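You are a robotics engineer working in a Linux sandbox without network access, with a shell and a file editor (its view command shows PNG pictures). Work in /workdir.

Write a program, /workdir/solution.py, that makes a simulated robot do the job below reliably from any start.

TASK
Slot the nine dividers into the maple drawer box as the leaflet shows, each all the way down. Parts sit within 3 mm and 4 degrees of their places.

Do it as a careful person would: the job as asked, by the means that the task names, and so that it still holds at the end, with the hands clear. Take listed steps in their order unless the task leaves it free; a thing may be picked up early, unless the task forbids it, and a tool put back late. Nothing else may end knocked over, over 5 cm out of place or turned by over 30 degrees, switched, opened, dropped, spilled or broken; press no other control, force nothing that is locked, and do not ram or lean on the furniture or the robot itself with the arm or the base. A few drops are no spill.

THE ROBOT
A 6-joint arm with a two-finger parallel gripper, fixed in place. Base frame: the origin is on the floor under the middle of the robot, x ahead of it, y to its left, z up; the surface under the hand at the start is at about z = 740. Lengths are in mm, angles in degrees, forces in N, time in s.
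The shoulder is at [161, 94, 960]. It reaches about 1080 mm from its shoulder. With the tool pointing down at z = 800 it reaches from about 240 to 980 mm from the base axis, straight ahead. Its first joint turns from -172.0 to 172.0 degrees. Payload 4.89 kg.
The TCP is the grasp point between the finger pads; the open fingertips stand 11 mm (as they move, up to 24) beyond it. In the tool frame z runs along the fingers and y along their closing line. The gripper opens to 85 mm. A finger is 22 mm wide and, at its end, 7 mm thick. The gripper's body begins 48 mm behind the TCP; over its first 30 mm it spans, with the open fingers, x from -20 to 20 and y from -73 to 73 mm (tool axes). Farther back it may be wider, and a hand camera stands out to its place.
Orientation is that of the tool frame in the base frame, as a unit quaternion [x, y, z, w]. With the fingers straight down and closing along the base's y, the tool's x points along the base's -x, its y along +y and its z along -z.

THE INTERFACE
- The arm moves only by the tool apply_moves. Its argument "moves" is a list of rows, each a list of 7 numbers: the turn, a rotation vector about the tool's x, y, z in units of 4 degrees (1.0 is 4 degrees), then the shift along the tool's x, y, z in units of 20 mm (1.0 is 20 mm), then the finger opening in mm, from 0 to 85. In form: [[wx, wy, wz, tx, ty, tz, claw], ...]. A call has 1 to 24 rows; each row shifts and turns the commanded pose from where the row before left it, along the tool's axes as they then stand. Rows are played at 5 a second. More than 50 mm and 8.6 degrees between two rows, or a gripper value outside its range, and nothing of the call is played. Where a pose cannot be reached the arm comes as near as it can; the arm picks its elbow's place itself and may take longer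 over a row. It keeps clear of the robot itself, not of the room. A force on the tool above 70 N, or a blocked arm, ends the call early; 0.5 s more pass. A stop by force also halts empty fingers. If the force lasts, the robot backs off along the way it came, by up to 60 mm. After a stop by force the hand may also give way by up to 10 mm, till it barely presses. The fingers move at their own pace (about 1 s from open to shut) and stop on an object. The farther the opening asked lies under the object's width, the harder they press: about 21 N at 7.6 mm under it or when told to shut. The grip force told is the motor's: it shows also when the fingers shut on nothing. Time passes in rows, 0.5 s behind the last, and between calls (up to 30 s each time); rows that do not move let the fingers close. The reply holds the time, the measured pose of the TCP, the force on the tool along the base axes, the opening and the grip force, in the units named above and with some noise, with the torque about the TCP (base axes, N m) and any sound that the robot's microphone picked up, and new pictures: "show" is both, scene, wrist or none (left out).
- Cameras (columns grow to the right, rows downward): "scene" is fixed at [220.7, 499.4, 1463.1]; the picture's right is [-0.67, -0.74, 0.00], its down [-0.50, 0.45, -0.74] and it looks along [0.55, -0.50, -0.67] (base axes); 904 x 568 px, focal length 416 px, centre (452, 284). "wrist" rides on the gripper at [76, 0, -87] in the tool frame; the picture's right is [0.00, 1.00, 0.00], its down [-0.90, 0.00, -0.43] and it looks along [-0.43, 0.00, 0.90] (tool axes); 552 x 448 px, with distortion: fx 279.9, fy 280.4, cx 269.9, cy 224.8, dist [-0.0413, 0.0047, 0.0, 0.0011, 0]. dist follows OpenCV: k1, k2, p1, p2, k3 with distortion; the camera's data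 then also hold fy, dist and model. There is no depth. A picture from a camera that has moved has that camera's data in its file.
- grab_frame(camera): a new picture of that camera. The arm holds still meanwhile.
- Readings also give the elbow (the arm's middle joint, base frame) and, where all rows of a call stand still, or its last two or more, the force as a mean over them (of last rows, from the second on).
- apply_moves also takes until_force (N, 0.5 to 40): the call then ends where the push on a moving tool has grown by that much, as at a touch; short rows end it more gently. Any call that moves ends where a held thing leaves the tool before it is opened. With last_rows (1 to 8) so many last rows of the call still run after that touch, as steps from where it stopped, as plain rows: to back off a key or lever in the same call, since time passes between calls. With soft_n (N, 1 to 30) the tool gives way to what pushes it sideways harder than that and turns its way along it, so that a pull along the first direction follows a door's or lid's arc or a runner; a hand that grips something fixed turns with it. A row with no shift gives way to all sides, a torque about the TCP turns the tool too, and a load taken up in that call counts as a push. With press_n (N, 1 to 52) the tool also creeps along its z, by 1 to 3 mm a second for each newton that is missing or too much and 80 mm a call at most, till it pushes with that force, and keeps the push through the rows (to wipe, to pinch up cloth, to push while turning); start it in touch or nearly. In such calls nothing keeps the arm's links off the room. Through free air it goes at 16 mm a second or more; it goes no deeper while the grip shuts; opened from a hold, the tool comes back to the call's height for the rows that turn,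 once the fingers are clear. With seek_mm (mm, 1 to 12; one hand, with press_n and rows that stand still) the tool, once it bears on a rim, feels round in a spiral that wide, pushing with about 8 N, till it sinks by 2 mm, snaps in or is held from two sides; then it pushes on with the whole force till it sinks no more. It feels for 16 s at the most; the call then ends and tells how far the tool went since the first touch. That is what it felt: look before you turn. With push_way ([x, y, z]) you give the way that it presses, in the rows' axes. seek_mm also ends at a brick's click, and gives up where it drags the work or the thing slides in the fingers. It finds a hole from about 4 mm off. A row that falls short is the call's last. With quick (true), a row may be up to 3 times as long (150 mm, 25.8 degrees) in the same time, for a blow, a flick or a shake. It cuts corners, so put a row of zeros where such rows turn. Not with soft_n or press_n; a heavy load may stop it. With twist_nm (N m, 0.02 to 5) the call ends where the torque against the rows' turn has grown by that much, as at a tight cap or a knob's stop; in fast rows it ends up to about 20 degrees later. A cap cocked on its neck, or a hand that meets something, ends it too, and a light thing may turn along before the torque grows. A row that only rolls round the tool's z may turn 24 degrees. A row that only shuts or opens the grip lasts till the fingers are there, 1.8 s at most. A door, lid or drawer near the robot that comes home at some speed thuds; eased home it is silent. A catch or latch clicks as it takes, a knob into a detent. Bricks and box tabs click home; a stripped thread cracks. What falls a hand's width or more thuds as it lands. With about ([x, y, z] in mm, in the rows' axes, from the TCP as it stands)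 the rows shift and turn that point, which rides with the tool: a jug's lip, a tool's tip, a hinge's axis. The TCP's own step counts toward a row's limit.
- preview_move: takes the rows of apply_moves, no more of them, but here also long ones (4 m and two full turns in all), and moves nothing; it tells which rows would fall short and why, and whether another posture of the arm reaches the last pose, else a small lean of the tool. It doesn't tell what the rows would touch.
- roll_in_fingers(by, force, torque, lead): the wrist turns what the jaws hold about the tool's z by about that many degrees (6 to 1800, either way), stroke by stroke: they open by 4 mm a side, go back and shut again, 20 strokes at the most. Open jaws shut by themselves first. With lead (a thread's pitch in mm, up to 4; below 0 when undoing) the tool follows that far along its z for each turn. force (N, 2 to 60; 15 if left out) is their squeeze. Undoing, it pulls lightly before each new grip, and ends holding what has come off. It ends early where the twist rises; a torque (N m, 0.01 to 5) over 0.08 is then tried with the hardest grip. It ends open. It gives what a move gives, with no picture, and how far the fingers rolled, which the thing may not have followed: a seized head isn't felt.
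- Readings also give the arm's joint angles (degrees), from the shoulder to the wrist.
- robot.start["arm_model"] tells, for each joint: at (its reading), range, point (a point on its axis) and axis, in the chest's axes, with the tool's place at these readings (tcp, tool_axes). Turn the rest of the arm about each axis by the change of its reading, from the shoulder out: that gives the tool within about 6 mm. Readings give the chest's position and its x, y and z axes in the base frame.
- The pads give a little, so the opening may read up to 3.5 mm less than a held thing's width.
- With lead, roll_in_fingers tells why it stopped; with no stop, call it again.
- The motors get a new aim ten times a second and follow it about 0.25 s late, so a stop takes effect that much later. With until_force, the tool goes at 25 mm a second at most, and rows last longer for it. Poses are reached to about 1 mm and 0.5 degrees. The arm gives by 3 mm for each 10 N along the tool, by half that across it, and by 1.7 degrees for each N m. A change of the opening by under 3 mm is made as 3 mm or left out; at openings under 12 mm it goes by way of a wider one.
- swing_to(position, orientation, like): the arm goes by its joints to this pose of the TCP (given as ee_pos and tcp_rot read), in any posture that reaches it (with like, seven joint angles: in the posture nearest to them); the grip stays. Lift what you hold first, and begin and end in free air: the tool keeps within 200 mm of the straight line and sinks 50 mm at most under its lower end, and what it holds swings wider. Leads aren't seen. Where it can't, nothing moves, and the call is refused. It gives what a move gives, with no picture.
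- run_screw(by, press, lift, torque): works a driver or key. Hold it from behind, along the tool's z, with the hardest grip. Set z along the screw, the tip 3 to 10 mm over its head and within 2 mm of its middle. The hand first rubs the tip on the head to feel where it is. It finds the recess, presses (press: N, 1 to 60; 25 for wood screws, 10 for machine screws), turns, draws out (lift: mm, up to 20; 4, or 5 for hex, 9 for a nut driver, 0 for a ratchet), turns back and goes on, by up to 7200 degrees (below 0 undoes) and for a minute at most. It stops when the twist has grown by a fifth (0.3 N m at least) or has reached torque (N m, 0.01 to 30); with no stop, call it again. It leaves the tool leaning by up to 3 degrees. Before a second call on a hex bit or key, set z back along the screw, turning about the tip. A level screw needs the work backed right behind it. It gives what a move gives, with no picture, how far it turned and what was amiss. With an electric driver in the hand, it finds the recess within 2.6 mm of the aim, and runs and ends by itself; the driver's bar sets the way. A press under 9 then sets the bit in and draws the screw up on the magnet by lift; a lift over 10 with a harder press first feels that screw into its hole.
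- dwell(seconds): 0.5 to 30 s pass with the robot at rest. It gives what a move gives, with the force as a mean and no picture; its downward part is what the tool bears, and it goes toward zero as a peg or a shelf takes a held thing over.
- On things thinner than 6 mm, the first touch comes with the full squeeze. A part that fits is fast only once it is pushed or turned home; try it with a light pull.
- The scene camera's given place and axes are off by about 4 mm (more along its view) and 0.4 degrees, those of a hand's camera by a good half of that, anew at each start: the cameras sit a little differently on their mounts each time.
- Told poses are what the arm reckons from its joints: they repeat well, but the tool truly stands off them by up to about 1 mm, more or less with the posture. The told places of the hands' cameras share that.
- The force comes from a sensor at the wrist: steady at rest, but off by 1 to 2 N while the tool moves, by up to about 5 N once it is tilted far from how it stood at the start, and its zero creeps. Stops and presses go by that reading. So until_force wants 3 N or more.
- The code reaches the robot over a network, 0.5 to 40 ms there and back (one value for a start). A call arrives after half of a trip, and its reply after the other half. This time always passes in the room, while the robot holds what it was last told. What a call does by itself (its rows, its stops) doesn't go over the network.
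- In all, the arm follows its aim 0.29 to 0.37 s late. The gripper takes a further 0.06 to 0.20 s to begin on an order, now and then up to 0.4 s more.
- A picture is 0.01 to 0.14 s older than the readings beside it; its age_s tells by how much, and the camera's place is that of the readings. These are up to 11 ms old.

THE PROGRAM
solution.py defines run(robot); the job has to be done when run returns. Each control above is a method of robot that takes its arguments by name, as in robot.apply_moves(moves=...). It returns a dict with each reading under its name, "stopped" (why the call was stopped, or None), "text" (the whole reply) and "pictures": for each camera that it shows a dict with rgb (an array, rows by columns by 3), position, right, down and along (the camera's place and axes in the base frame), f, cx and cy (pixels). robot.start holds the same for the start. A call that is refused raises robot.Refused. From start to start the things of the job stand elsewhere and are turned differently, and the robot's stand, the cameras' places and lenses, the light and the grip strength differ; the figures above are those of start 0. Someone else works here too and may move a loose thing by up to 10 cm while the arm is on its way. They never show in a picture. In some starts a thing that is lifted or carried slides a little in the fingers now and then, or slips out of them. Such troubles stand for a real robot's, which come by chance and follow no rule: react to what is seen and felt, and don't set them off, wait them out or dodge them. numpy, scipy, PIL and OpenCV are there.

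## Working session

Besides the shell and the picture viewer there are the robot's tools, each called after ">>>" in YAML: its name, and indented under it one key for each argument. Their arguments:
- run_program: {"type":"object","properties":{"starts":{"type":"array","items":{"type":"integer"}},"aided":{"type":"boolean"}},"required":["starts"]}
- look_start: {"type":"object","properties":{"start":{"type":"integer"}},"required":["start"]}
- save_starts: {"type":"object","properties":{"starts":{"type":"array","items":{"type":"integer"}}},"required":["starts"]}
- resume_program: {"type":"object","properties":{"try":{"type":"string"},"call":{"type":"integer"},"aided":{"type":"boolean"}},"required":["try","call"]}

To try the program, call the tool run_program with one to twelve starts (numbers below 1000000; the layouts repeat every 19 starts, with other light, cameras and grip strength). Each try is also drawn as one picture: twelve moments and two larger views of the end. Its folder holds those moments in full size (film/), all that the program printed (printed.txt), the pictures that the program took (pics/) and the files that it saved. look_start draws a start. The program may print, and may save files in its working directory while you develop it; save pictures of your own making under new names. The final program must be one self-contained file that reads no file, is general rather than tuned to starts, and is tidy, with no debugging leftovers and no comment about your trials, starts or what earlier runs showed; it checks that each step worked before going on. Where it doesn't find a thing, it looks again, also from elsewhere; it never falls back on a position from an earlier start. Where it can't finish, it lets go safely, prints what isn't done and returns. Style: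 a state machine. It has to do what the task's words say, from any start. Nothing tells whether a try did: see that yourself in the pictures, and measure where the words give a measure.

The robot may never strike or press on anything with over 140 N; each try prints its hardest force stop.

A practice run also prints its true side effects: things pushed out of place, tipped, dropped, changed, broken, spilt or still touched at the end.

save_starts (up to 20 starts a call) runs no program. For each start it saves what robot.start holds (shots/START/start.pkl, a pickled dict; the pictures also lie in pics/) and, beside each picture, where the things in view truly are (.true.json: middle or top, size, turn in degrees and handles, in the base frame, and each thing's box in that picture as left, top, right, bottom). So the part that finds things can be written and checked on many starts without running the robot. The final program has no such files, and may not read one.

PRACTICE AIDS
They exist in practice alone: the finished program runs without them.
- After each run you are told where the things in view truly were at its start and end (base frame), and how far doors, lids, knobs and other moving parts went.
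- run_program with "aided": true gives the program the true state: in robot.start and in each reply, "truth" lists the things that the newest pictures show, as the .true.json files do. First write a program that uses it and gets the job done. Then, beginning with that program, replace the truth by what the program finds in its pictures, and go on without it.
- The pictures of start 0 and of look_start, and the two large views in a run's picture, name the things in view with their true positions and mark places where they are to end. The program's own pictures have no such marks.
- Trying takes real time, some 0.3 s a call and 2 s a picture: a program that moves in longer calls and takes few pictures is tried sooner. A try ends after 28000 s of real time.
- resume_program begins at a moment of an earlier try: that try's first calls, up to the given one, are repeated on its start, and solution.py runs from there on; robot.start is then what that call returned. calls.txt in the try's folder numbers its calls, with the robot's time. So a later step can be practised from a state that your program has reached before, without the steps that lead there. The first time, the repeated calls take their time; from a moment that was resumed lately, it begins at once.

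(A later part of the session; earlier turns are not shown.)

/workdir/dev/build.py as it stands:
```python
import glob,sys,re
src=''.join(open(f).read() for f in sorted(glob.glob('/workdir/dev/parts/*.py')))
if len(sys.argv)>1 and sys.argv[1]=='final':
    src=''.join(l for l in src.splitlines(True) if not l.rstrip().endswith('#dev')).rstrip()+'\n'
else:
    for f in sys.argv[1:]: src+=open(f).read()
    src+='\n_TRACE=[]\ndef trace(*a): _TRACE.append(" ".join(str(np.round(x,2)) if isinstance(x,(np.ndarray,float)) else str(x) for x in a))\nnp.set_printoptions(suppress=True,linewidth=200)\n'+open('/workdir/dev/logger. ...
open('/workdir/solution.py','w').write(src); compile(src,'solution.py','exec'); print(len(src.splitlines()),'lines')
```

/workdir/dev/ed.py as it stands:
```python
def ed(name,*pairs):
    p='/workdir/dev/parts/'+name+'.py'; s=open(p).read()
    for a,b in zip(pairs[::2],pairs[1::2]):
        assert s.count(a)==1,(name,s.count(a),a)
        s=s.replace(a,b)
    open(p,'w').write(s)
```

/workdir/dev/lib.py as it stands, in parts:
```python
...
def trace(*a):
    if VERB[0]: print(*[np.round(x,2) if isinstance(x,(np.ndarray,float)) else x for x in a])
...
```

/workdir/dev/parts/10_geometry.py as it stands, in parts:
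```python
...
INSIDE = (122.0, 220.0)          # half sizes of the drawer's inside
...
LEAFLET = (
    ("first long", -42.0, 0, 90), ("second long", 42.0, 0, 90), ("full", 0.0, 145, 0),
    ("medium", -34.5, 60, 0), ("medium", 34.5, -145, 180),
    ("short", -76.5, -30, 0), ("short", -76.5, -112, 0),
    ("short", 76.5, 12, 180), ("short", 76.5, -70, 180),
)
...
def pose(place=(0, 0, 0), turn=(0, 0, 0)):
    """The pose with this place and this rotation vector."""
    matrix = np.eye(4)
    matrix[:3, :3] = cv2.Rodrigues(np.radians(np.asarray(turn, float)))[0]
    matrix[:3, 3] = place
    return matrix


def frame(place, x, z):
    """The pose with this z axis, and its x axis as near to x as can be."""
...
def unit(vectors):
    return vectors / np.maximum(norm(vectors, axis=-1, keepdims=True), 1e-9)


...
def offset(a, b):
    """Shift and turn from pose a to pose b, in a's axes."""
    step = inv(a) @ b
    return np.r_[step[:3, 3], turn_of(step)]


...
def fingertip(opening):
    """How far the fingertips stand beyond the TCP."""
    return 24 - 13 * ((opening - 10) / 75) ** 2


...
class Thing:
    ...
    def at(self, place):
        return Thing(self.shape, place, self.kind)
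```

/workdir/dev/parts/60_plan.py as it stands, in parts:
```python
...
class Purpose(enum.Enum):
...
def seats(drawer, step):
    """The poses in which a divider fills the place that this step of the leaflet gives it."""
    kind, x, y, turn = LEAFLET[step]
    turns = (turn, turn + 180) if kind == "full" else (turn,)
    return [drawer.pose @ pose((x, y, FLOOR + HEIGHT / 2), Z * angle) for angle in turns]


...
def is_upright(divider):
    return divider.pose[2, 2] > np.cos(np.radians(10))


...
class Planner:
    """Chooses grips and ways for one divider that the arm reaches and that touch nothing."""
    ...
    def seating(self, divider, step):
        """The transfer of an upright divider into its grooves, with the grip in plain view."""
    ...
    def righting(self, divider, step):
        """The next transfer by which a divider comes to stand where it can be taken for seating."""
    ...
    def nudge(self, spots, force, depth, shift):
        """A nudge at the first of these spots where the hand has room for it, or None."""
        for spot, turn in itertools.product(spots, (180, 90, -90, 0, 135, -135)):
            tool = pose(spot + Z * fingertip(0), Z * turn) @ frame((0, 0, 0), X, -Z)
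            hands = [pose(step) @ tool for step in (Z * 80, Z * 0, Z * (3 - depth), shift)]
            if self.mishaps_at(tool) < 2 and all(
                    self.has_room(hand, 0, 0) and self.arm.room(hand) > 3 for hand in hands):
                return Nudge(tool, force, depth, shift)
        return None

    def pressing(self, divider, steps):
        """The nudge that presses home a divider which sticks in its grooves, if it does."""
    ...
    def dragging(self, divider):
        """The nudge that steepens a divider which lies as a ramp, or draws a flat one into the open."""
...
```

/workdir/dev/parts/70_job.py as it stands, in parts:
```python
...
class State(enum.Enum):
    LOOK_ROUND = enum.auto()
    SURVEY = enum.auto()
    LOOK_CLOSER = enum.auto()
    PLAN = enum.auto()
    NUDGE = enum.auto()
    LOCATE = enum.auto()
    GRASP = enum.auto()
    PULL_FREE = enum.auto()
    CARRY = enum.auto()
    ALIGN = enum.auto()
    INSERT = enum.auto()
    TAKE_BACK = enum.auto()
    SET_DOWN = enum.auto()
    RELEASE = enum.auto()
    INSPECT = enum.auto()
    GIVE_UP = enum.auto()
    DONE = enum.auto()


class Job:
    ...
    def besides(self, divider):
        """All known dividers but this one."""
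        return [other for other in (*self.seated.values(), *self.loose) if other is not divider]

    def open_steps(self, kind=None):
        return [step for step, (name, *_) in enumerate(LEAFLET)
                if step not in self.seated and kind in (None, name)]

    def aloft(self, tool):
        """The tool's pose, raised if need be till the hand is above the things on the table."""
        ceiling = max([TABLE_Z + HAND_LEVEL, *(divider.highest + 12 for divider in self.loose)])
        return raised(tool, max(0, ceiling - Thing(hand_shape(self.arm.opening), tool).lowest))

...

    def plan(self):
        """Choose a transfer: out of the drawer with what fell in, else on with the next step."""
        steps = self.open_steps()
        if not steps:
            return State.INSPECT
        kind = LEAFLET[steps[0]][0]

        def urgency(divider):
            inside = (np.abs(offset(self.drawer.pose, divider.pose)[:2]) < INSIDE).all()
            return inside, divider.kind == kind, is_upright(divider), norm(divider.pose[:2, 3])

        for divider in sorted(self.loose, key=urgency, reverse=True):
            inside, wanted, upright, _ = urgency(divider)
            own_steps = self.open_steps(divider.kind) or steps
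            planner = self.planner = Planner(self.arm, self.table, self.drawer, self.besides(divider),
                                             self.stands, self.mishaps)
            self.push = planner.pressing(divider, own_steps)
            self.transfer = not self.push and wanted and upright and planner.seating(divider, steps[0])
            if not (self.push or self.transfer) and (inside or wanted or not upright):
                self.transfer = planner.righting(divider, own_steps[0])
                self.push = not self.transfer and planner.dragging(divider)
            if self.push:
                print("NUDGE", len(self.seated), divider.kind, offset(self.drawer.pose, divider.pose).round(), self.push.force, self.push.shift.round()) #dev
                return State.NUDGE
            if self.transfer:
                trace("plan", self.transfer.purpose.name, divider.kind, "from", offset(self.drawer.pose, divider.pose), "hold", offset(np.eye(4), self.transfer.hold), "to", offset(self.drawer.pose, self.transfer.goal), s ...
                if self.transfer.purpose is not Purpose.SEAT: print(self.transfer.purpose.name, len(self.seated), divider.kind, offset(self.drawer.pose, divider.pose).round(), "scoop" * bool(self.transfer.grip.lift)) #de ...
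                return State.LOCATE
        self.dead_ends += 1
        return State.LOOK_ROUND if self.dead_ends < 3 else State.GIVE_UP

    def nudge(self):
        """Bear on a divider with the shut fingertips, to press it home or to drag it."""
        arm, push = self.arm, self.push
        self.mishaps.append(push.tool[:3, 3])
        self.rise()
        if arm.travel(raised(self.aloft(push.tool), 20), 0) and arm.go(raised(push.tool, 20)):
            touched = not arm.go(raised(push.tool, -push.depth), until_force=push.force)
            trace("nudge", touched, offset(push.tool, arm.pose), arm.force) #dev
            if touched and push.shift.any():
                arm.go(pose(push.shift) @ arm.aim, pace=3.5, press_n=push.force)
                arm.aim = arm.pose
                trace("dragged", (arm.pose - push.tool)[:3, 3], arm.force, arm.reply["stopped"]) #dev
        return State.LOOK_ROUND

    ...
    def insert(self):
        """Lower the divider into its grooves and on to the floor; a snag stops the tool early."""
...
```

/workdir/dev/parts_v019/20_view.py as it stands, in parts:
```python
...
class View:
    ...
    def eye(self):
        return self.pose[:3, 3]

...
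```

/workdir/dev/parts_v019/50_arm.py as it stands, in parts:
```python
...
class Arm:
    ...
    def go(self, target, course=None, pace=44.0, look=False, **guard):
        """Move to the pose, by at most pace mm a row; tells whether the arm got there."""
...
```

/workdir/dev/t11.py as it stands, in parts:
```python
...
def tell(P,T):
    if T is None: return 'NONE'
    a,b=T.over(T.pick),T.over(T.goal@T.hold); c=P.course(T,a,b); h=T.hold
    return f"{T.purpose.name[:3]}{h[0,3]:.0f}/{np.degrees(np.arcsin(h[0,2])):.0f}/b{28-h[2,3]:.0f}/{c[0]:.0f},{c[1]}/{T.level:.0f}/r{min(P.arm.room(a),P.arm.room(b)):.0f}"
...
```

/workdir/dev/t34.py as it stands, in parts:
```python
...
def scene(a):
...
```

```bash
cd /workdir; cat dev/t22.py dev/calls.py dev/show.py; grep -c "" runs/020_start606/calls.txt; grep -n "held thing" runs/020_start606/calls.txt | cut -c1-200 | head
```

```text
"""truth of dividers (drawer frame) at the last picture calls"""
from lib import *
L=load(sys.argv[1]); t0=float(sys.argv[2]) if len(sys.argv)>2 else 0; t1=float(sys.argv[3]) if len(sys.argv)>3 else 1e9
seen=set(); B=None
for i,(n,k,r) in enumerate(L):
    if B is None and any('maple' in t['name'] for t in r.get('truth',[])): B=truth_box(r['truth'])[:3,3]
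    if B is not None and t0<=r.get('time_s',-1)<=t1 and r.get('pictures'):
        for t in r['truth']:
            c=(np.array(t['centre'])-B); key=(t['name'],*(c/3).round(),t['tilt']//3)
            if key not in seen and (t['tilt']>2 or c[2] not in (33,40,49)) and 'leaf' not in t['name'] and r['grip_width']<1:
                seen.add(key); print(i,r['time_s'],t['name'],c,'yaw',t['yaw'],'tilt',t['tilt'],np.array(t['foot_top_z'])-740)
from lib import *
L=load(sys.argv[1]); a,b=int(sys.argv[2]),int(sys.argv[3])
for i,(n,k,r) in enumerate(L):
    if a<=i<=b and "time_s" in r:
        print(i,n,len(k.get('moves',[])),{x:y for x,y in k.items() if x!='moves'},'t',r['time_s'],np.array(r['ee_pos']),np.array(r['joint angles']),'w',r['grip_width'],'F',np.array(r['ft_force']),str(r.get('stopped'))[:150],[l for l in r.get('text','').split('\n') if 'heard' in l or 'note' in l.lower()])
"""show.py run call.. : wrist pictures of these calls"""
from lib import *
L=load(sys.argv[1])
if len(sys.argv)==2:
    for i,(n,k,r) in enumerate(L):
        if r.get('pictures'): print(i,r.get('time_s'),np.round(r.get('ee_pos',0)),end='; ')
else:
    ims=[]
    for i in map(int,sys.argv[2:]):
        for p in L[i][2]['pictures'].values():
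            im=bgr(p).copy(); cv2.putText(im,str(i),(5,20),0,.6,(0,0,255),2); ims.append(im)
    cv2.imwrite('v/t.png',mont(ims,3))
320
```

```bash
cd /workdir; export OMP_NUM_THREADS=1 OPENBLAS_NUM_THREADS=1; python3 - <<'E'
import sys; sys.path.insert(0,'dev')
from ed import ed
s=open('dev/parts/70_job.py').read()
a=s.index('    def plan(self):'); b=s.index('    def nudge(self):')
ed('70_job',s[a:b],'''    def plan(self):
        """Choose a move: out of the drawer with what fell in, else on with the next step."""
        steps = self.open_steps()
        if not steps:
            return State.INSPECT
        kind = LEAFLET[steps[0]][0]
        inside = [divider for divider in self.loose
                  if (np.abs(offset(self.drawer.pose, divider.pose)[:2]) < INSIDE).all()]

        def urgency(divider):
            return divider.kind == kind, is_upright(divider), norm(divider.pose[:2, 3])

        for divider in sorted(inside or self.loose, key=urgency, reverse=True):
            wanted, upright, _ = urgency(divider)
            planner, own_steps = self.plan_for(divider), self.open_steps(divider.kind) or steps
            self.transfer, self.push = None, planner.pressing(divider, own_steps)
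            if not self.push and wanted and upright:
                self.transfer = planner.seating(divider, steps[0])
            if not (self.push or self.transfer) and (inside or wanted or not upright):
                self.transfer = planner.righting(divider, own_steps[0])
                self.push = None if self.transfer else planner.dragging(divider)
            if self.push:
                print("NUDGE", len(self.seated), divider.kind, offset(self.drawer.pose, divider.pose).round(), self.push.force, self.push.shift.round()) #dev
                return State.NUDGE
            if self.transfer:
                trace("plan", self.transfer.purpose.name, divider.kind, "from", offset(self.drawer.pose, divider.pose), "hold", offset(np.eye(4), self.transfer.hold), "to", offset(self.drawer.pose, self.transfer.goal), self.transfer.level, self.transfer.grip.lift) #dev
                if self.transfer.purpose is not Purpose.SEAT: print(self.transfer.purpose.name, len(self.seated), divider.kind, offset(self.drawer.pose, divider.pose).round(), "scoop" * bool(self.transfer.grip.lift)) #dev
                return State.LOCATE
        return State.MAKE_ROOM if inside and self.seated else self.dead_end()

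    def make_room(self):
        """Take the last seated divider out again, so that the fingers get at one that fell in."""
        step = max(self.seated)
        self.transfer = self.plan_for(self.seated[step]).righting(self.seated[step], step)
        print("MAKE ROOM", step, self.transfer and (self.transfer.purpose.name, offset(self.drawer.pose, self.transfer.goal).round().tolist())) #dev
        if not self.transfer:
            return self.dead_end()
        self.loose.append(self.seated.pop(step))
        return State.LOCATE

''',
'''    NUDGE = enum.auto()
''','''    MAKE_ROOM = enum.auto()
    NUDGE = enum.auto()
''',
'''    def aloft(self, tool):''','''    def plan_for(self, divider):
        self.planner = Planner(self.arm, self.table, self.drawer, self.besides(divider),
                               self.stands, self.mishaps)
        return self.planner

    def dead_end(self):
        """With no move to make, look again a few times before giving up."""
        self.dead_ends += 1
        return State.LOOK_ROUND if self.dead_ends < 3 else State.GIVE_UP

    def aloft(self, tool):''')
E
cat > dev/t38.py <<'E'
"""t38 run:k : play the making of room on paper"""
from t34 import *
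for a in sys.argv[1:]:
    arm,table,dr,known,found,stands=scene(a)
    known=sorted(known,key=lambda d:min(k for k in range(9) if norm(seats(dr,k)[0][:3,3]-d.pose[:3,3])<3)); loose=list(found)
    d=[f for f in found if not is_upright(f)][0]
    for _ in range(14):
        t0=time.time(); P=Planner(arm,table,dr,known+[o for o in loose if o is not d],stands,[]); T=P.righting(d,8)
        if T: print(a,len(known),'OUT',tell(P,T)); break
        N=P.dragging(d)
        if N: print(a,len(known),'drag',N.shift); d.pose=pose(N.shift*0.85)@d.pose; continue
        if not known: print('STUCK'); break
        s=known.pop(); P=Planner(arm,table,dr,known+loose,stands,[]); T=P.righting(s,len(known))
        print(a,len(known),s.kind,tell(P,T),T and offset(dr.pose,T.goal).round(),round(time.time()-t0),'s',flush=True)
        if not T: break
        loose.append(s.at(T.goal))
E
(timeout 560 python3 dev/t38.py 020_start607:-1 > v/a.txt 2>&1 &); timeout 560 python3 dev/t38.py 020_start602:-1 020_start604:-1 2>&1 | sed 's/  */ /g'; sleep 60; sed 's/  */ /g' v/a.txt
```

```text
020_start602:-1 4 medium STA10/0/b10/0,0/94/r71 [ -35. 340. 33. 0. -0. -180.] 4 s
020_start602:-1 3 medium STA10/0/b10/0,0/94/r63 [-35. 390. 33. -0. -0. 0.] 3 s
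020_start602:-1 2 full STA0/0/b10/0,0/94/r72 [-35. 290. 33. -0. -0. 0.] 5 s
020_start602:-1 1 second long STA0/0/b10/180,0/118/r36 [-209. 0. 33. -0. -0. -90.] 4 s
020_start602:-1 0 first long STA0/0/b10/-0,0/118/r41 [-173. 0. 33. -0. 0. 90.] 4 s
020_start602:-1 0 drag [49.5 49.5 0. ]
020_start602:-1 0 OUT LAY0/0/b28/89,0/94/r59
020_start604:-1 5 short STA0/0/b10/0,0/118/r49 [ 45. -355. 33. -0. -0. 0.] 4 s
020_start604:-1 4 medium STA10/0/b10/0,0/94/r61 [ -35. 340. 33. 0. -0. -180.] 5 s
020_start604:-1 3 medium STA10/0/b10/0,0/94/r48 [-35. 390. 33. -0. -0. 0.] 5 s
020_start604:-1 2 full STA0/0/b10/0,0/94/r65 [-35. 290. 33. -0. -0. 0.] 3 s
020_start604:-1 1 second long STA0/0/b10/-180,0/118/r49 [-209. 0. 33. 0. -0. -90.] 3 s
020_start604:-1 0 first long STA0/0/b10/-0,0/118/r55 [-173. 0. 33. -0. -0. 90.] 3 s
020_start604:-1 0 drag [ 49.5 -49.5 0. ]
020_start604:-1 0 OUT LAY0/0/b28/91,0/118/r72
020_start607:-1 6 short STA0/0/b10/-0,130/94/r68 [-105. -410. 33. 0. -0. -0.] 13 s
020_start607:-1 5 short STA-10/0/b10/-0,0/118/r24 [ 45. -355. 33. 0. -0. -0.] 17 s
020_start607:-1 4 medium STA10/0/b10/-0,0/118/r23 [ -10. -521. 28. -0. -0. 180.] 28 s
020_start607:-1 3 medium STA-50/0/b10/-0,0/94/r19 [-35. 340. 33. 0. -0. -0.] 41 s
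```

```bash
cd /workdir; sleep 150; sed 's/  */ /g' v/a.txt | tail -n +5; pgrep -fa t38; python3 dev/build.py dev/x_drop.py
```

```text
020_start607:-1 2 full STA-20/0/b10/-0,0/94/r20 [-35. 290. 33. 0. -0. -0.] 20 s
020_start607:-1 1 second long STA0/0/b10/-180,0/118/r24 [-209. -0. 33. 0. -0. -90.] 20 s
020_start607:-1 0 first long STA0/0/b10/0,0/118/r57 [-173. 0. 33. -0. -0. 90.] 21 s
STUCK
1996 lines
```

```bash
cd /workdir; export OMP_NUM_THREADS=1 OPENBLAS_NUM_THREADS=1; python3 - <<'E'
import sys; sys.path.insert(0,'dev')
from ed import ed
ed('60_plan','''        for spot, turn in itertools.product(spots, (180, 90, -90, 0, 135, -135)):
            tool = pose(spot + Z * fingertip(0), Z * turn) @ frame((0, 0, 0), X, -Z)
''','''        for spot, lean, turn in itertools.product(spots, (0, 12, 24), (180, 90, -90, 0, 135, -135)):
            tool = (pose(spot, unit(np.cross(spot, Z)) * lean) @ pose(turn=Z * turn)
                    @ frame(Z * (fingertip(0) + lean / 6), X, -Z))
''')
ed('70_job','''                arm.go(pose(push.shift) @ arm.aim, pace=3.5, press_n=push.force)
''','''                arm.go(pose(push.shift) @ arm.aim, pace=3.5, press_n=push.force,
                       push_way=(-Z @ arm.aim[:3, :3]).tolist())
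''')
E
cat > dev/t39.py <<'E'
from t34 import *
arm,table,dr,known,found,stands=scene('020_start607:-1')
d=[f for f in found if not is_upright(f)][0]
first=[k for k in known if k.kind=='first long']
for others in (first,[]):
  e=d.at(d.pose)
  for _ in range(3):
    t0=time.time(); P=Planner(arm,table,dr,others,stands,[]); T=P.righting(e,8)
    if T: print('OUT',tell(P,T)); break
    N=P.dragging(e); print(len(others),N and (N.shift,N.tool[:3,2]),round(time.time()-t0))
    if not N: break
    e.pose=pose(N.shift*.85)@e.pose
E
timeout 550 python3 dev/t39.py; python3 dev/t34.py 019_start512:6 | tail -1
```

```text
1 None 6
0 (array([-70.,   0.,   0.]), array([ 0.2 ,  0.04, -0.98])) 5
OUT LAY0/0/b28/-92,0/94/r34
   NONE None (array([-35.41, 305.86,  53.56]), array([-25.,   0.,   0.])) 17 s
```

```bash
cd /workdir; python3 dev/build.py dev/x_drop.py
```

```text
1998 lines
```

>>> run_program:
  starts: [602,604,607,510,512,506,701,702,703,704]
  aided: true

```text
start 602: the program ran to its end; ended at 2179 s after 615 calls; force stops 0; side effects: none; picture: runs/021_start602/film.png
truly, at the start (base frame, mm): long divider middle [512.0, 110.0, 773.0], turned -90.0 degrees; long divider middle [476.0, 110.0, 773.0], turned 90.0 degrees; full cross divider middle [650.0, 400.0, 773.0], turned 0.0 degrees; medium cross divider middle [650.0, 450.0, 773.0], turned 0.0 degrees; medium cross divider middle [650.0, 500.0, 773.0], turned 0.0 degrees; short cross divider middle [580.0, -245.0, 773.0], turned 0.0 degrees; short cross divider middle [580.0, -300.0, 773.0], turned 0.0 degrees; short cross divider middle [730.0, -245.0, 773.0], turned 0.0 degrees; short cross divider middle [730.0, -300.0, 773.0], turned 0.0 degrees
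truly, at the end (base frame, mm): long divider middle [512.0, 110.0, 773.0], turned -90.0 degrees; long divider middle [476.0, 109.0, 773.0], turned 90.0 degrees; full cross divider middle [652.0, 399.0, 773.0], turned 0.0 degrees; medium cross divider middle [651.0, 449.0, 773.0], turned 180.0 degrees; medium cross divider middle [650.0, 500.0, 773.0], turned 0.0 degrees; short cross divider middle [580.0, -245.0, 773.0], turned 0.0 degrees; short cross divider middle [580.0, -300.0, 773.0], turned 0.0 degrees; short cross divider middle [730.0, -245.0, 773.0], turned 0.0 degrees; short cross divider middle [606.0, 114.0, 755.0], turned 95.0 degrees; maple drawer box middle [685.0, 82.0, 789.0], turned -90.0 degrees
drops {0: ('carry', 0.3), 5: ('carry', 0.79)}
LOST 0 SEAT 79.5 [-60.  -3. 165.] None 0.0
LAY 0 first long [-80.   0.  77.  72.  72.  67.] 
STAND 0 first long [ -50. -246.  101.   90.    0.    0.] scoop
SNAG 0 37.9
LOST 5 SEAT 452.9 [-76. -29. 164.] None 0.0
MAKE ROOM 4 ('STAND', [-35.0, 340.0, 34.0, -0.0, 0.0, 180.0])
MAKE ROOM 3 ('STAND', [-35.0, 390.0, 34.0, -0.0, -0.0, -0.0])
MAKE ROOM 2 ('STAND', [-35.0, 290.0, 34.0, -0.0, -0.0, -0.0])
NOT THERE 2
MAKE ROOM 2 ('STAND', [-35.0, 290.0, 33.0, -0.0, -0.0, -0.0])
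NOT THERE 2
MAKE ROOM 2 ('STAND', [-35.0, 290.0, 34.0, -0.0, -0.0, -0.0])
NOT THERE 2
MAKE ROOM 2 ('STAND', [-35.0, 290.0, 34.0, -0.0, -0.0, -0.0])
NOT THERE 2
MAKE ROOM 2 ('STAND', [-35.0, 290.0, 34.0, -0.0, -0.0, -0.0])
NOT THERE 2
MAKE ROOM 2 ('STAND', [-35.0, 290.0, 34.0, -0.0, -0.0, -0.0])
NOT THERE 2
MAKE ROOM 2 ('STAND', [-35.0, 290.0, 34.0, -0.0, 0.0, -0.0])
NOT THERE 2
MAKE ROOM 2 ('STAND', [-35.0, 290.0, 34.0, -0.0, -0.0, -0.0])
NOT THERE 2
MAKE ROOM 2 ('STAND', [-35.0, 290.0, 33.0, -0.0, 0.0, -0.0])
NOT THERE 2
MAKE ROOM 2 ('STAND', [-35.0, 290.0, 34.0, -0.0, -0.0, -0.0])
NOT THERE 2
MAKE ROOM 2 ('STAND', [-35.0, 290.0, 34.0, -0.0, 0.0, -0.0])
NOT THERE 2
MAKE ROOM 2 ('STAND', [-35.0, 290.0, 34.0, -0.0, -0.0, -0.0])
NOT THERE 2
MAKE ROOM 2 ('STAND', [-35.0, 290.0, 34.0, -0.0, -0.0, -0.0])
NOT THERE 2
MAKE ROOM 2 ('STAND', [-35.0, 290.0, 33.0, -0.0, 0.0, -0.0])
NOT THERE 2
MAKE ROOM 2 ('STAND', [-35.0, 290.0, 34.0, -0.0, -0.0, -0.0])
NOT THERE 2
MAKE ROOM 2 ('STAND', [-35.0, 290.0, 34.0, -0.0, -0.0, -0.0])
NOT THERE 2
MAKE ROOM 2 ('STAND', [-35.0, 290.0, 34.0, -0.0, -0.0, -0.0])
NOT THERE 2
MAKE ROOM 2 ('STAND', [-35.0, 290.0, 34.0, -0.0, 0.0, -0.0])
MAKE ROOM 1 ('STAND', [-209.0, -0.0, 34.0, -0.0, -0.0, -90.0])
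MAKE ROOM 0 ('STAND', [-173.0, -0.0, 34.0, -0.0, 0.0, 90.0])
Not done: not seated are first long, second long, full, medium, medium, short, short, short, short.
cpu 477 MB 320

start 604: the program ran to its end; ended at 578 s after 212 calls; force stops 0; side effects: none; picture: runs/021_start604/film.png
truly, at the start (base frame, mm): long divider middle [612.0, 60.0, 773.0], turned -90.0 degrees; long divider middle [576.0, 60.0, 773.0], turned 90.0 degrees; full cross divider middle [750.0, 350.0, 773.0], turned 0.0 degrees; medium cross divider middle [750.0, 400.0, 773.0], turned 0.0 degrees; medium cross divider middle [750.0, 450.0, 773.0], turned 0.0 degrees; short cross divider middle [680.0, -295.0, 773.0], turned 0.0 degrees; short cross divider middle [680.0, -350.0, 773.0], turned 0.0 degrees; short cross divider middle [830.0, -295.0, 773.0], turned 0.0 degrees; short cross divider middle [830.0, -350.0, 773.0], turned 0.0 degrees
truly, at the end (base frame, mm): long divider middle [744.0, 60.0, 780.0], turned -90.0 degrees; long divider middle [827.0, 60.0, 780.0], turned -90.0 degrees; full cross divider middle [785.0, 205.0, 780.0], turned 0.0 degrees; medium cross divider middle [820.0, -85.0, 780.0], turned 180.0 degrees; medium cross divider middle [750.0, 120.0, 780.0], turned 0.0 degrees; short cross divider middle [862.0, -10.0, 780.0], turned 180.0 degrees; short cross divider middle [861.0, 72.0, 780.0], turned -180.0 degrees; short cross divider middle [709.0, -52.0, 780.0], turned 0.0 degrees; short cross divider middle [709.0, 30.0, 780.0], turned 0.0 degrees; maple drawer box middle [785.0, 32.0, 789.0], turned -90.0 degrees; leaflet middle [1116.0, 75.0, 873.0], turned -86.0 degrees
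drops {6: ('carry', 0.69), 7: ('lift', 0.3)}
LOST 6 SEAT 275.4 [ -77. -113.  165.] None 0.0
STAND 6 short [ -69. -129.   85.   -4.  -41.   -2.] 
LOST 7 SEAT 421.3 [-105. -410.  165.] None 0.0
All nine dividers are seated.
cpu 51 MB 295

start 607: the program ran to its end; ended at 621 s after 217 calls; force stops 0; side effects: none; picture: runs/021_start607/film.png
truly, at the start (base frame, mm): long divider middle [712.0, 160.0, 773.0], turned -90.0 degrees; long divider middle [676.0, 160.0, 773.0], turned 90.0 degrees; full cross divider middle [850.0, 450.0, 773.0], turned 0.0 degrees; medium cross divider middle [850.0, 500.0, 773.0], turned 0.0 degrees; medium cross divider middle [850.0, 550.0, 773.0], turned 0.0 degrees; short cross divider middle [780.0, -195.0, 773.0], turned 0.0 degrees; short cross divider middle [780.0, -250.0, 773.0], turned 0.0 degrees; short cross divider middle [930.0, -195.0, 773.0], turned 0.0 degrees; short cross divider middle [930.0, -250.0, 773.0], turned 0.0 degrees
truly, at the end (base frame, mm): long divider middle [844.0, 160.0, 780.0], turned -90.0 degrees; long divider middle [928.0, 160.0, 780.0], turned -90.0 degrees; full cross divider middle [885.0, 305.0, 780.0], turned 0.0 degrees; medium cross divider middle [920.0, 14.0, 780.0], turned -180.0 degrees; medium cross divider middle [851.0, 220.0, 780.0], turned 0.0 degrees; short cross divider middle [962.0, 89.0, 780.0], turned -180.0 degrees; short cross divider middle [962.0, 171.0, 780.0], turned -180.0 degrees; short cross divider middle [810.0, 48.0, 780.0], turned 0.0 degrees; short cross divider middle [810.0, 129.0, 780.0], turned 0.0 degrees; maple drawer box middle [885.0, 132.0, 789.0], turned -90.0 degrees; leaflet middle [1267.0, 204.0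, 873.0], turned -86.0 degrees
drops {0: ('lift', 0.95), 3: ('lift', 0.11), 6: ('align', 0.18)}
LOST 0 SEAT 80.9 [-173.   -0.  165.] None 0.0
LOST 3 SEAT 249.3 [-65. 390. 143.] None 0.0
STAND 4 medium [-35. 340.  34.   0.  -0.  -0.] 
LET FALL at align 6
All nine dividers are seated.
cpu 100 MB 293

start 510: the program ran to its end; ended at 916 s after 344 calls; force stops 0; side effects: none; picture: runs/021_start510/film.png
truly, at the start (base frame, mm): long divider middle [512.0, 110.0, 773.0], turned -90.0 degrees; long divider middle [476.0, 110.0, 773.0], turned 90.0 degrees; full cross divider middle [650.0, 400.0, 773.0], turned 0.0 degrees; medium cross divider middle [650.0, 450.0, 773.0], turned 0.0 degrees; medium cross divider middle [650.0, 500.0, 773.0], turned 0.0 degrees; short cross divider middle [580.0, -245.0, 773.0], turned 0.0 degrees; short cross divider middle [580.0, -300.0, 773.0], turned 0.0 degrees; short cross divider middle [730.0, -245.0, 773.0], turned 0.0 degrees; short cross divider middle [730.0, -300.0, 773.0], turned 0.0 degrees; maple drawer box middle [685.0, 82.0, 789.0], turned -90.0 degrees
truly, at the end (base frame, mm): long divider middle [643.0, 110.0, 780.0], turned -90.0 degrees; long divider middle [727.0, 110.0, 780.0], turned -90.0 degrees; full cross divider middle [686.0, 255.0, 780.0], turned 0.0 degrees; medium cross divider middle [720.0, -35.0, 780.0], turned 180.0 degrees; medium cross divider middle [651.0, 170.0, 780.0], turned 0.0 degrees; short cross divider middle [762.0, 122.0, 780.0], turned 180.0 degrees; short cross divider middle [609.0, -2.0, 780.0], turned 0.0 degrees; short cross divider middle [761.0, 39.0, 780.0], turned 180.0 degrees; short cross divider middle [608.0, 80.0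, 780.0], turned 0.0 degrees; maple drawer box middle [685.0, 82.0, 789.0], turned -90.0 degrees
drops {0: ('carry', 0.87), 6: ('carry', 0.49), 8: ('carry', 0.48)}
LOST 0 SEAT 77.1 [-42.  -3. 165.] None 0.0
LOST 6 SEAT 311.5 [ -59. -152.  164.] None 0.0
LAY 6 short [ -13. -181.   47.   86.   34.  -33.] 
STAND 8 short [ -50. -246.  101.   90.   -0.   -0.] scoop
DISCARD 8 short [-105. -355.   33.  179.    1.    0.] 
LAY 8 short [-178. -520.    3.  -68.  -69.   71.] 
STAND 8 short [ -50. -246.  101.   -0. -127.  127.] scoop
LOST 8 SEAT 767.5 [  38. -131.  164.] None 0.0
STAND 8 short [   6. -148.   71.    1.  127.  127.] scoop
All nine dividers are seated.
cpu 104 MB 312

start 512: the program ran to its end; ended at 2230 s after 630 calls; force stops 0; side effects: none; picture: runs/021_start512/film.png
truly, at the start (base frame, mm): long divider middle [712.0, 160.0, 773.0], turned -90.0 degrees; long divider middle [676.0, 160.0, 773.0], turned 90.0 degrees; full cross divider middle [850.0, 450.0, 773.0], turned 0.0 degrees; medium cross divider middle [850.0, 500.0, 773.0], turned 0.0 degrees; medium cross divider middle [850.0, 550.0, 773.0], turned 0.0 degrees; short cross divider middle [780.0, -195.0, 773.0], turned 0.0 degrees; short cross divider middle [780.0, -250.0, 773.0], turned 0.0 degrees; short cross divider middle [930.0, -195.0, 773.0], turned 0.0 degrees; short cross divider middle [930.0, -250.0, 773.0], turned 0.0 degrees
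truly, at the end (base frame, mm): long divider middle [711.0, 159.0, 773.0], turned -90.0 degrees; long divider middle [676.0, 160.0, 773.0], turned 90.0 degrees; full cross divider middle [847.0, 450.0, 773.0], turned 0.0 degrees; medium cross divider middle [876.0, -363.0, 768.0], turned 180.0 degrees; medium cross divider middle [850.0, 499.0, 773.0], turned 0.0 degrees; short cross divider middle [780.0, -195.0, 773.0], turned 0.0 degrees; short cross divider middle [780.0, -250.0, 773.0], turned 0.0 degrees; short cross divider middle [835.0, -86.0, 841.0], turned -180.0 degrees; short cross divider middle [930.0, -195.0, 773.0], turned 0.0 degrees; maple drawer box middle [885.0, 132.0, 789.0], turned -90.0 degrees
lift', 0.9)}
LOST 0 SEAT 85.2 [-42.  -3. 165.] None 0.0
STAND 4 medium [-35. 340.  33.  -0.   0.   0.] 
NOT THERE 4
LOST 6 SEAT 462.1 [ -71. -129.  165.] None 0.0
MAKE ROOM 5 ('STAND', [45.0, -355.0, 33.0, -0.0, -0.0, 0.0])
MAKE ROOM 4 ('STAND', [-10.0, -521.0, 28.0, 0.0, -0.0, -180.0])
MAKE ROOM 3 ('STAND', [-35.0, 340.0, 33.0, -0.0, -0.0, 0.0])
NOT THERE 3
MAKE ROOM 3 ('STAND', [-35.0, 340.0, 33.0, -0.0, -0.0, 0.0])
MAKE ROOM 2 ('STAND', [-35.0, 290.0, 33.0, -0.0, -0.0, -0.0])
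NOT THERE 2
MAKE ROOM 2 ('STAND', [-35.0, 290.0, 33.0, -0.0, -0.0, -0.0])
NOT THERE 2
MAKE ROOM 2 ('STAND', [-35.0, 290.0, 34.0, 0.0, -0.0, -0.0])
NOT THERE 2
MAKE ROOM 2 ('STAND', [-35.0, 290.0, 33.0, -0.0, -0.0, -0.0])
NOT THERE 2
MAKE ROOM 2 ('STAND', [-35.0, 290.0, 33.0, -0.0, -0.0, -0.0])
NOT THERE 2
MAKE ROOM 2 ('STAND', [-35.0, 290.0, 33.0, -0.0, 0.0, 180.0])
NOT THERE 2
MAKE ROOM 2 ('STAND', [-35.0, 290.0, 33.0, -0.0, -0.0, -0.0])
MAKE ROOM 1 ('STAND', [-209.0, -0.0, 34.0, -0.0, -0.0, -90.0])
MAKE ROOM 0 ('STAND', [-173.0, -0.0, 33.0, -0.0, 0.0, 90.0])
NUDGE 0 short [-78. -86.  15. -70. -68.  68.] 4 [ 49. -49.   0.]
LAY 0 short [ -29. -136.   15.  -69.  -67.   69.] 
STAND 0 first long [-173.   -1.   33.   -0.   -0.   90.] 
STAND 0 first long [-173.   -0.   33.   -0.    0.   90.] 
STAND 0 first long [-173.   -0.   33.   -0.    0.   90.] 
STAND 0 first long [-173.   -0.   33.   -0.    0.   90.] 
STAND 0 first long [-173.   -0.   33.   -0.    0.   90.] 
STAND 0 first long [-173.   -0.   33.   -0.    0.   90.] 
STAND 0 first long [-173.   -0.   33.   -0.    0.   90.] 
STAND 0 first long [-173.   -0.   33.   -0.    0.   90.] 
STAND 0 first long [-173.   -0.   33.   -0.    0.   90.] 
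STAND 0 first long [-173.   -0.   33.   -0.    0.   90.] 
STAND 0 first long [-173.   -0.   33.   -0.    0.   90.] 
STAND 0 first long [-173.   -0.   33.   -0.    0.   90.] 
STAND 0 first long [-173.   -0.   33.   -0.    0.   90.] 
STAND 0 first long [-173.   -0.   33.   -0.    0.   90.] 
STAND 0 first long [-173.   -0.   33.   -0.    0.   90.] 
STAND 0 first long [-173.   -0.   33.   -0.    0.   90.] 
STAND 0 first long [-173.   -0.   33.   -0.    0.   90.] 
STAND 0 first long [-173.   -0.   33.   -0.    0.   90.] 
STAND 0 first long [-173.   -0.   33.   -0.    0.   90.] 
STAND 0 first long [-173.   -0.   33.   -0.    0.   90.] 
STAND 0 first long [-173.   -0.   33.   -0.    0.   90.] 
Not done: not seated are first long, second long, full, medium, medium, short, short, short, short.
cpu 662 MB 304

start 506: the program ran to its end; ended at 694 s after 255 calls; force stops 0; side effects: none; picture: runs/021_start506/film.png
truly, at the start (base frame, mm): long divider middle [562.0, 160.0, 773.0], turned -90.0 degrees; long divider middle [526.0, 160.0, 773.0], turned 90.0 degrees; full cross divider middle [700.0, 450.0, 773.0], turned 0.0 degrees; medium cross divider middle [700.0, 500.0, 773.0], turned 0.0 degrees; medium cross divider middle [700.0, 550.0, 773.0], turned 0.0 degrees; short cross divider middle [630.0, -195.0, 773.0], turned 0.0 degrees; short cross divider middle [630.0, -250.0, 773.0], turned 0.0 degrees; short cross divider middle [780.0, -195.0, 773.0], turned 0.0 degrees; short cross divider middle [780.0, -250.0, 773.0], turned 0.0 degrees; maple drawer box middle [735.0, 132.0, 789.0], turned -90.0 degrees
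truly, at the end (base frame, mm): long divider middle [694.0, 160.0, 780.0], turned -90.0 degrees; long divider middle [777.0, 160.0, 780.0], turned -90.0 degrees; full cross divider middle [735.0, 305.0, 780.0], turned 0.0 degrees; medium cross divider middle [770.0, 14.0, 780.0], turned -180.0 degrees; medium cross divider middle [701.0, 220.0, 780.0], turned 0.0 degrees; short cross divider middle [812.0, 90.0, 780.0], turned 180.0 degrees; short cross divider middle [811.0, 172.0, 780.0], turned -180.0 degrees; short cross divider middle [659.0, 47.0, 780.0], turned 0.0 degrees; short cross divider middle [658.0, 129.0, 780.0], turned 0.0 degrees; maple drawer box middle [735.0, 132.0, 789.0], turned -90.0 degrees
drops {0: ('carry', 0.91), 6: ('carry', 0.71), 8: ('carry', 0.35)}
LOST 0 SEAT 78.9 [-42.   1. 165.] None 0.0
SNAG 1 37.3
LOST 6 SEAT 327.7 [ -76. -112.  163.] None 0.0
STAND 6 short [ -72. -118.   84.   -3.  -33.   -0.] 
LOST 8 SEAT 519.5 [ -29. -236.  163.] None 0.0
LAY 8 short [ -96. -355.   25.   -6. -125.  124.] 
STAND 8 short [ -50. -246.  101.    0.  127. -127.] scoop
All nine dividers are seated.
cpu 66 MB 310

start 701: the program ran to its end; ended at 1812 s after 589 calls; force stops 0; side effects: none; picture: runs/021_start701/film.png
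truly, at the start (base frame, mm): long divider middle [712.0, 60.0, 773.0], turned -90.0 degrees; long divider middle [676.0, 60.0, 773.0], turned 90.0 degrees; full cross divider middle [850.0, 350.0, 773.0], turned 0.0 degrees; medium cross divider middle [850.0, 400.0, 773.0], turned 0.0 degrees; medium cross divider middle [850.0, 450.0, 773.0], turned 0.0 degrees; short cross divider middle [780.0, -295.0, 773.0], turned 0.0 degrees; short cross divider middle [780.0, -350.0, 773.0], turned 0.0 degrees; short cross divider middle [930.0, -295.0, 773.0], turned 0.0 degrees; short cross divider middle [930.0, -350.0, 773.0], turned 0.0 degrees
truly, at the end (base frame, mm): long divider middle [844.0, 60.0, 780.0], turned -90.0 degrees; long divider middle [928.0, 60.0, 780.0], turned -90.0 degrees; full cross divider middle [886.0, 205.0, 780.0], turned 0.0 degrees; medium cross divider middle [852.0, 120.0, 780.0], turned 0.0 degrees; medium cross divider middle [921.0, -86.0, 780.0], turned -180.0 degrees; short cross divider middle [962.0, 71.0, 780.0], turned 180.0 degrees; short cross divider middle [809.0, -53.0, 780.0], turned 0.0 degrees; short cross divider middle [809.0, 29.0, 780.0], turned 0.0 degrees; short cross divider middle [1008.0, -300.0, 743.0], turned 35.0 degrees; maple drawer box middle [885.0, 32.0, 789.0], turned -90.0 degrees; leaflet middle [1224.0, -73.0, 873.0], turned -79.0 degrees
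drops {1: ('lift', 0.86), 2: ('carry', 0.64)}
LOST 1 SEAT 102.0 [-210.    6.  164.] None 0.0
SNAG 1 38.7
LOST 2 SEAT 227.5 [-78. 145. 141.] None 6.1
TAKE BACK 2
LOST 3 SEAT 387.1 [-76. 166. 141.] stopped in row 8: the held thi 0.0
LOST 5 SEAT 523.0 [  13. -272.  164.] stopped in row 6: the held thi 0.0
NUDGE 8 short [ 145. -360.    3.  -85.  -27.   27.] 4 [-25.   0.   0.]
LAY 8 short [ 123. -360.    3.  -85.  -27.   28.] 
NO GRASP 8 66.1 [ -0.6  -0.4 -21.7  -0.3   0.1  -0.2]
LAY 8 short [ 123. -360.    3.  -85.  -27.   28.] 
NO GRASP 8 66.5 [ -0.8  -0.4 -22.4   0.1   0.2   0.1]
LAY 8 short [ 123. -360.    3.  -85.  -27.   28.] 
NO GRASP 8 66.1 [ -0.4  -1.  -22.9  -0.1   0.1  -0.2]
LAY 8 short [ 123. -360.    3.  -85.  -27.   28.] 
NO GRASP 8 66.1 [ -0.   -0.6 -22.4  -0.1   0.2  -0.4]
LAY 8 short [ 123. -359.    3.  -85.  -27.   28.] 
NO GRASP 8 66.1 [ -0.4   0.  -22.4  -0.1   0.3  -0.2]
LAY 8 short [ 123. -359.    3.  -85.  -27.   28.] 
NO GRASP 8 66.5 [ -0.1  -0.1 -22.6   0.    0.2   0. ]
LAY 8 short [ 122. -360.    3.  -85.  -27.   28.] 
NO GRASP 8 66.1 [ -0.6  -0.2 -21.5  -0.1   0.4  -0. ]
LAY 8 short [ 122. -359.    3.  -85.  -27.   28.] 
NO GRASP 8 66.5 [ -0.2  -0.4 -22.1   0.2  -0.2  -0. ]
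LAY 8 short [ 123. -360.    3.  -85.  -27.   28.] 
NO GRASP 8 66.1 [ -0.1   0.1 -22.4  -0.1  -0.1   0.1]
LAY 8 short [ 123. -360.    3.  -85.  -27.   28.] 
NO GRASP 8 66.5 [ -0.2  -0.5 -22.4  -0.4  -0.2  -0.2]
LAY 8 short [ 122. -359.    3.  -85.  -27.   28.] 
NO GRASP 8 66.5 [ -0.7   0.3 -21.8  -0.3   0.3   0.2]
LAY 8 short [ 123. -359.    3.  -85.  -27.   28.] 
NO GRASP 8 66.5 [  0.1   0.2 -22.5  -0.2  -0.1   0.1]
Not done: not seated are short.
cpu 316 MB 315

start 702: the program ran to its end; ended at 698 s after 234 calls; force stops 0; side effects: none; picture: runs/021_start702/film.png
truly, at the start (base frame, mm): long divider middle [712.0, 160.0, 773.0], turned -90.0 degrees; long divider middle [676.0, 160.0, 773.0], turned 90.0 degrees; full cross divider middle [850.0, 450.0, 773.0], turned 0.0 degrees; medium cross divider middle [850.0, 500.0, 773.0], turned 0.0 degrees; medium cross divider middle [850.0, 550.0, 773.0], turned 0.0 degrees; short cross divider middle [780.0, -195.0, 773.0], turned 0.0 degrees; short cross divider middle [780.0, -250.0, 773.0], turned 0.0 degrees; short cross divider middle [930.0, -195.0, 773.0], turned 0.0 degrees; short cross divider middle [930.0, -250.0, 773.0], turned 0.0 degrees
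truly, at the end (base frame, mm): long divider middle [843.0, 159.0, 780.0], turned -90.0 degrees; long divider middle [927.0, 160.0, 780.0], turned -90.0 degrees; full cross divider middle [886.0, 305.0, 780.0], turned 0.0 degrees; medium cross divider middle [920.0, 14.0, 780.0], turned -180.0 degrees; medium cross divider middle [851.0, 220.0, 780.0], turned 0.0 degrees; short cross divider middle [962.0, 89.0, 780.0], turned -180.0 degrees; short cross divider middle [962.0, 172.0, 780.0], turned 180.0 degrees; short cross divider middle [809.0, 48.0, 780.0], turned 0.0 degrees; short cross divider middle [808.0, 129.0, 780.0], turned 0.0 degrees; maple drawer box middle [885.0, 132.0, 789.0], turned -90.0 degrees; leaflet middle [1267.0, 205.0, 873.0], turned -86.0 degrees
drops {4: ('lift', 0.52), 5: ('carry', 0.95), 6: ('carry', 0.99)}
STAND 4 medium [-35. 340.  33.   1.   0.   0.] 
LOST 4 SEAT 255.8 [  43. -522.  165.] None 0.0
LAY 4 medium [  15. -490.    3.  -89.    1.   -1.] 
STAND 4 medium [ -50. -238.  101.  -90.   -0.    0.] scoop
LOST 5 SEAT 479.3 [-64. -29. 164.] None 0.0
LOST 6 SEAT 548.0 [ -83. -112.  165.] None 0.0
All nine dividers are seated.
cpu 122 MB 295

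start 703: the program ran to its end; ended at 721 s after 259 calls; force stops 0; side effects: none; picture: runs/021_start703/film.png
truly, at the start (base frame, mm): long divider middle [562.0, 110.0, 773.0], turned -90.0 degrees; long divider middle [526.0, 110.0, 773.0], turned 90.0 degrees; full cross divider middle [700.0, 400.0, 773.0], turned 0.0 degrees; medium cross divider middle [700.0, 450.0, 773.0], turned 0.0 degrees; medium cross divider middle [700.0, 500.0, 773.0], turned 0.0 degrees; short cross divider middle [630.0, -245.0, 773.0], turned 0.0 degrees; short cross divider middle [630.0, -300.0, 773.0], turned 0.0 degrees; short cross divider middle [780.0, -245.0, 773.0], turned 0.0 degrees; short cross divider middle [780.0, -300.0, 773.0], turned 0.0 degrees
truly, at the end (base frame, mm): long divider middle [693.0, 110.0, 780.0], turned -90.0 degrees; long divider middle [778.0, 110.0, 780.0], turned -90.0 degrees; full cross divider middle [735.0, 255.0, 780.0], turned 0.0 degrees; medium cross divider middle [770.0, -35.0, 780.0], turned -180.0 degrees; medium cross divider middle [701.0, 170.0, 780.0], turned 0.0 degrees; short cross divider middle [812.0, 40.0, 780.0], turned -180.0 degrees; short cross divider middle [812.0, 122.0, 780.0], turned 180.0 degrees; short cross divider middle [659.0, -3.0, 780.0], turned 0.0 degrees; short cross divider middle [659.0, 80.0, 780.0], turned 0.0 degrees; maple drawer box middle [735.0, 82.0, 789.0], turned -90.0 degrees; leaflet middle [1076.0, 31.0, 873.0], turned -107.0 degrees
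drops {5: ('lift', 0.65), 6: ('align', 0.2), 8: ('carry', 0.65)}
LOST 0 SEAT 77.7 [-173.   -2.  164.] stopped in row 5: the held thi 0.0
LOST 5 SEAT 320.1 [  45. -410.  165.] None 0.0
LET FALL at align 6
LOST 8 SEAT 545.5 [  41. -127.  164.] None 0.0
LAY 8 short [  2. -70.  44. -35. 107. 106.] 
STAND 8 short [ -50. -238.  101.   -0.  127.  127.] scoop
All nine dividers are seated.
cpu 84 MB 296

start 704: the program ran to its end; ended at 894 s after 305 calls; force stops 0; side effects: none; picture: runs/021_start704/film.png
truly, at the start (base frame, mm): long divider middle [662.0, 10.0, 773.0], turned -90.0 degrees; long divider middle [626.0, 10.0, 773.0], turned 90.0 degrees; full cross divider middle [800.0, 300.0, 773.0], turned 0.0 degrees; medium cross divider middle [800.0, 350.0, 773.0], turned 0.0 degrees; medium cross divider middle [800.0, 400.0, 773.0], turned 0.0 degrees; short cross divider middle [730.0, -345.0, 773.0], turned 0.0 degrees; short cross divider middle [730.0, -400.0, 773.0], turned 0.0 degrees; short cross divider middle [880.0, -345.0, 773.0], turned 0.0 degrees; short cross divider middle [880.0, -400.0, 773.0], turned 0.0 degrees; maple drawer box middle [835.0, -18.0, 789.0], turned -90.0 degrees
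truly, at the end (base frame, mm): long divider middle [793.0, 10.0, 780.0], turned -90.0 degrees; long divider middle [877.0, 10.0, 780.0], turned -90.0 degrees; full cross divider middle [836.0, 155.0, 780.0], turned 0.0 degrees; medium cross divider middle [869.0, -135.0, 780.0], turned 180.0 degrees; medium cross divider middle [801.0, 71.0, 780.0], turned 0.0 degrees; short cross divider middle [912.0, -61.0, 780.0], turned 180.0 degrees; short cross divider middle [912.0, 22.0, 780.0], turned -180.0 degrees; short cross divider middle [759.0, -20.0, 780.0], turned 0.0 degrees; short cross divider middle [759.0, -103.0, 780.0], turned 0.0 degrees; maple drawer box middle [835.0, -18.0, 789.0], turned -90.0 degrees; leaflet middle [1164.0, -61.0, 873.0], turned -94.0 degrees
drops {0: ('carry', 0.59), 4: ('carry', 0.2), 5: ('carry', 0.55)}
LOST 0 SEAT 78.6 [-43.  -5. 164.] None 0.0
LAY 0 first long [-22.  -4.  47.  67.  75.  61.] 
STAND 0 first long [ -50. -246.  101.   90.    0.    0.] scoop
LOST 4 SEAT 409.9 [  2. 227. 140.] None 0.0
LAY 4 medium [  2. 287.  22.  87.  -2. -21.] 
STAND 4 medium [ -50. -246.  101.   90.   -0.   -0.] scoop
SNAG 4 55.7
LOST 5 SEAT 616.9 [-52. -93. 162.] None 0.0
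STAND 5 short [ -28. -117.   71.  -90.    6.   -7.] scoop
All nine dividers are seated.
cpu 154 MB 302
```

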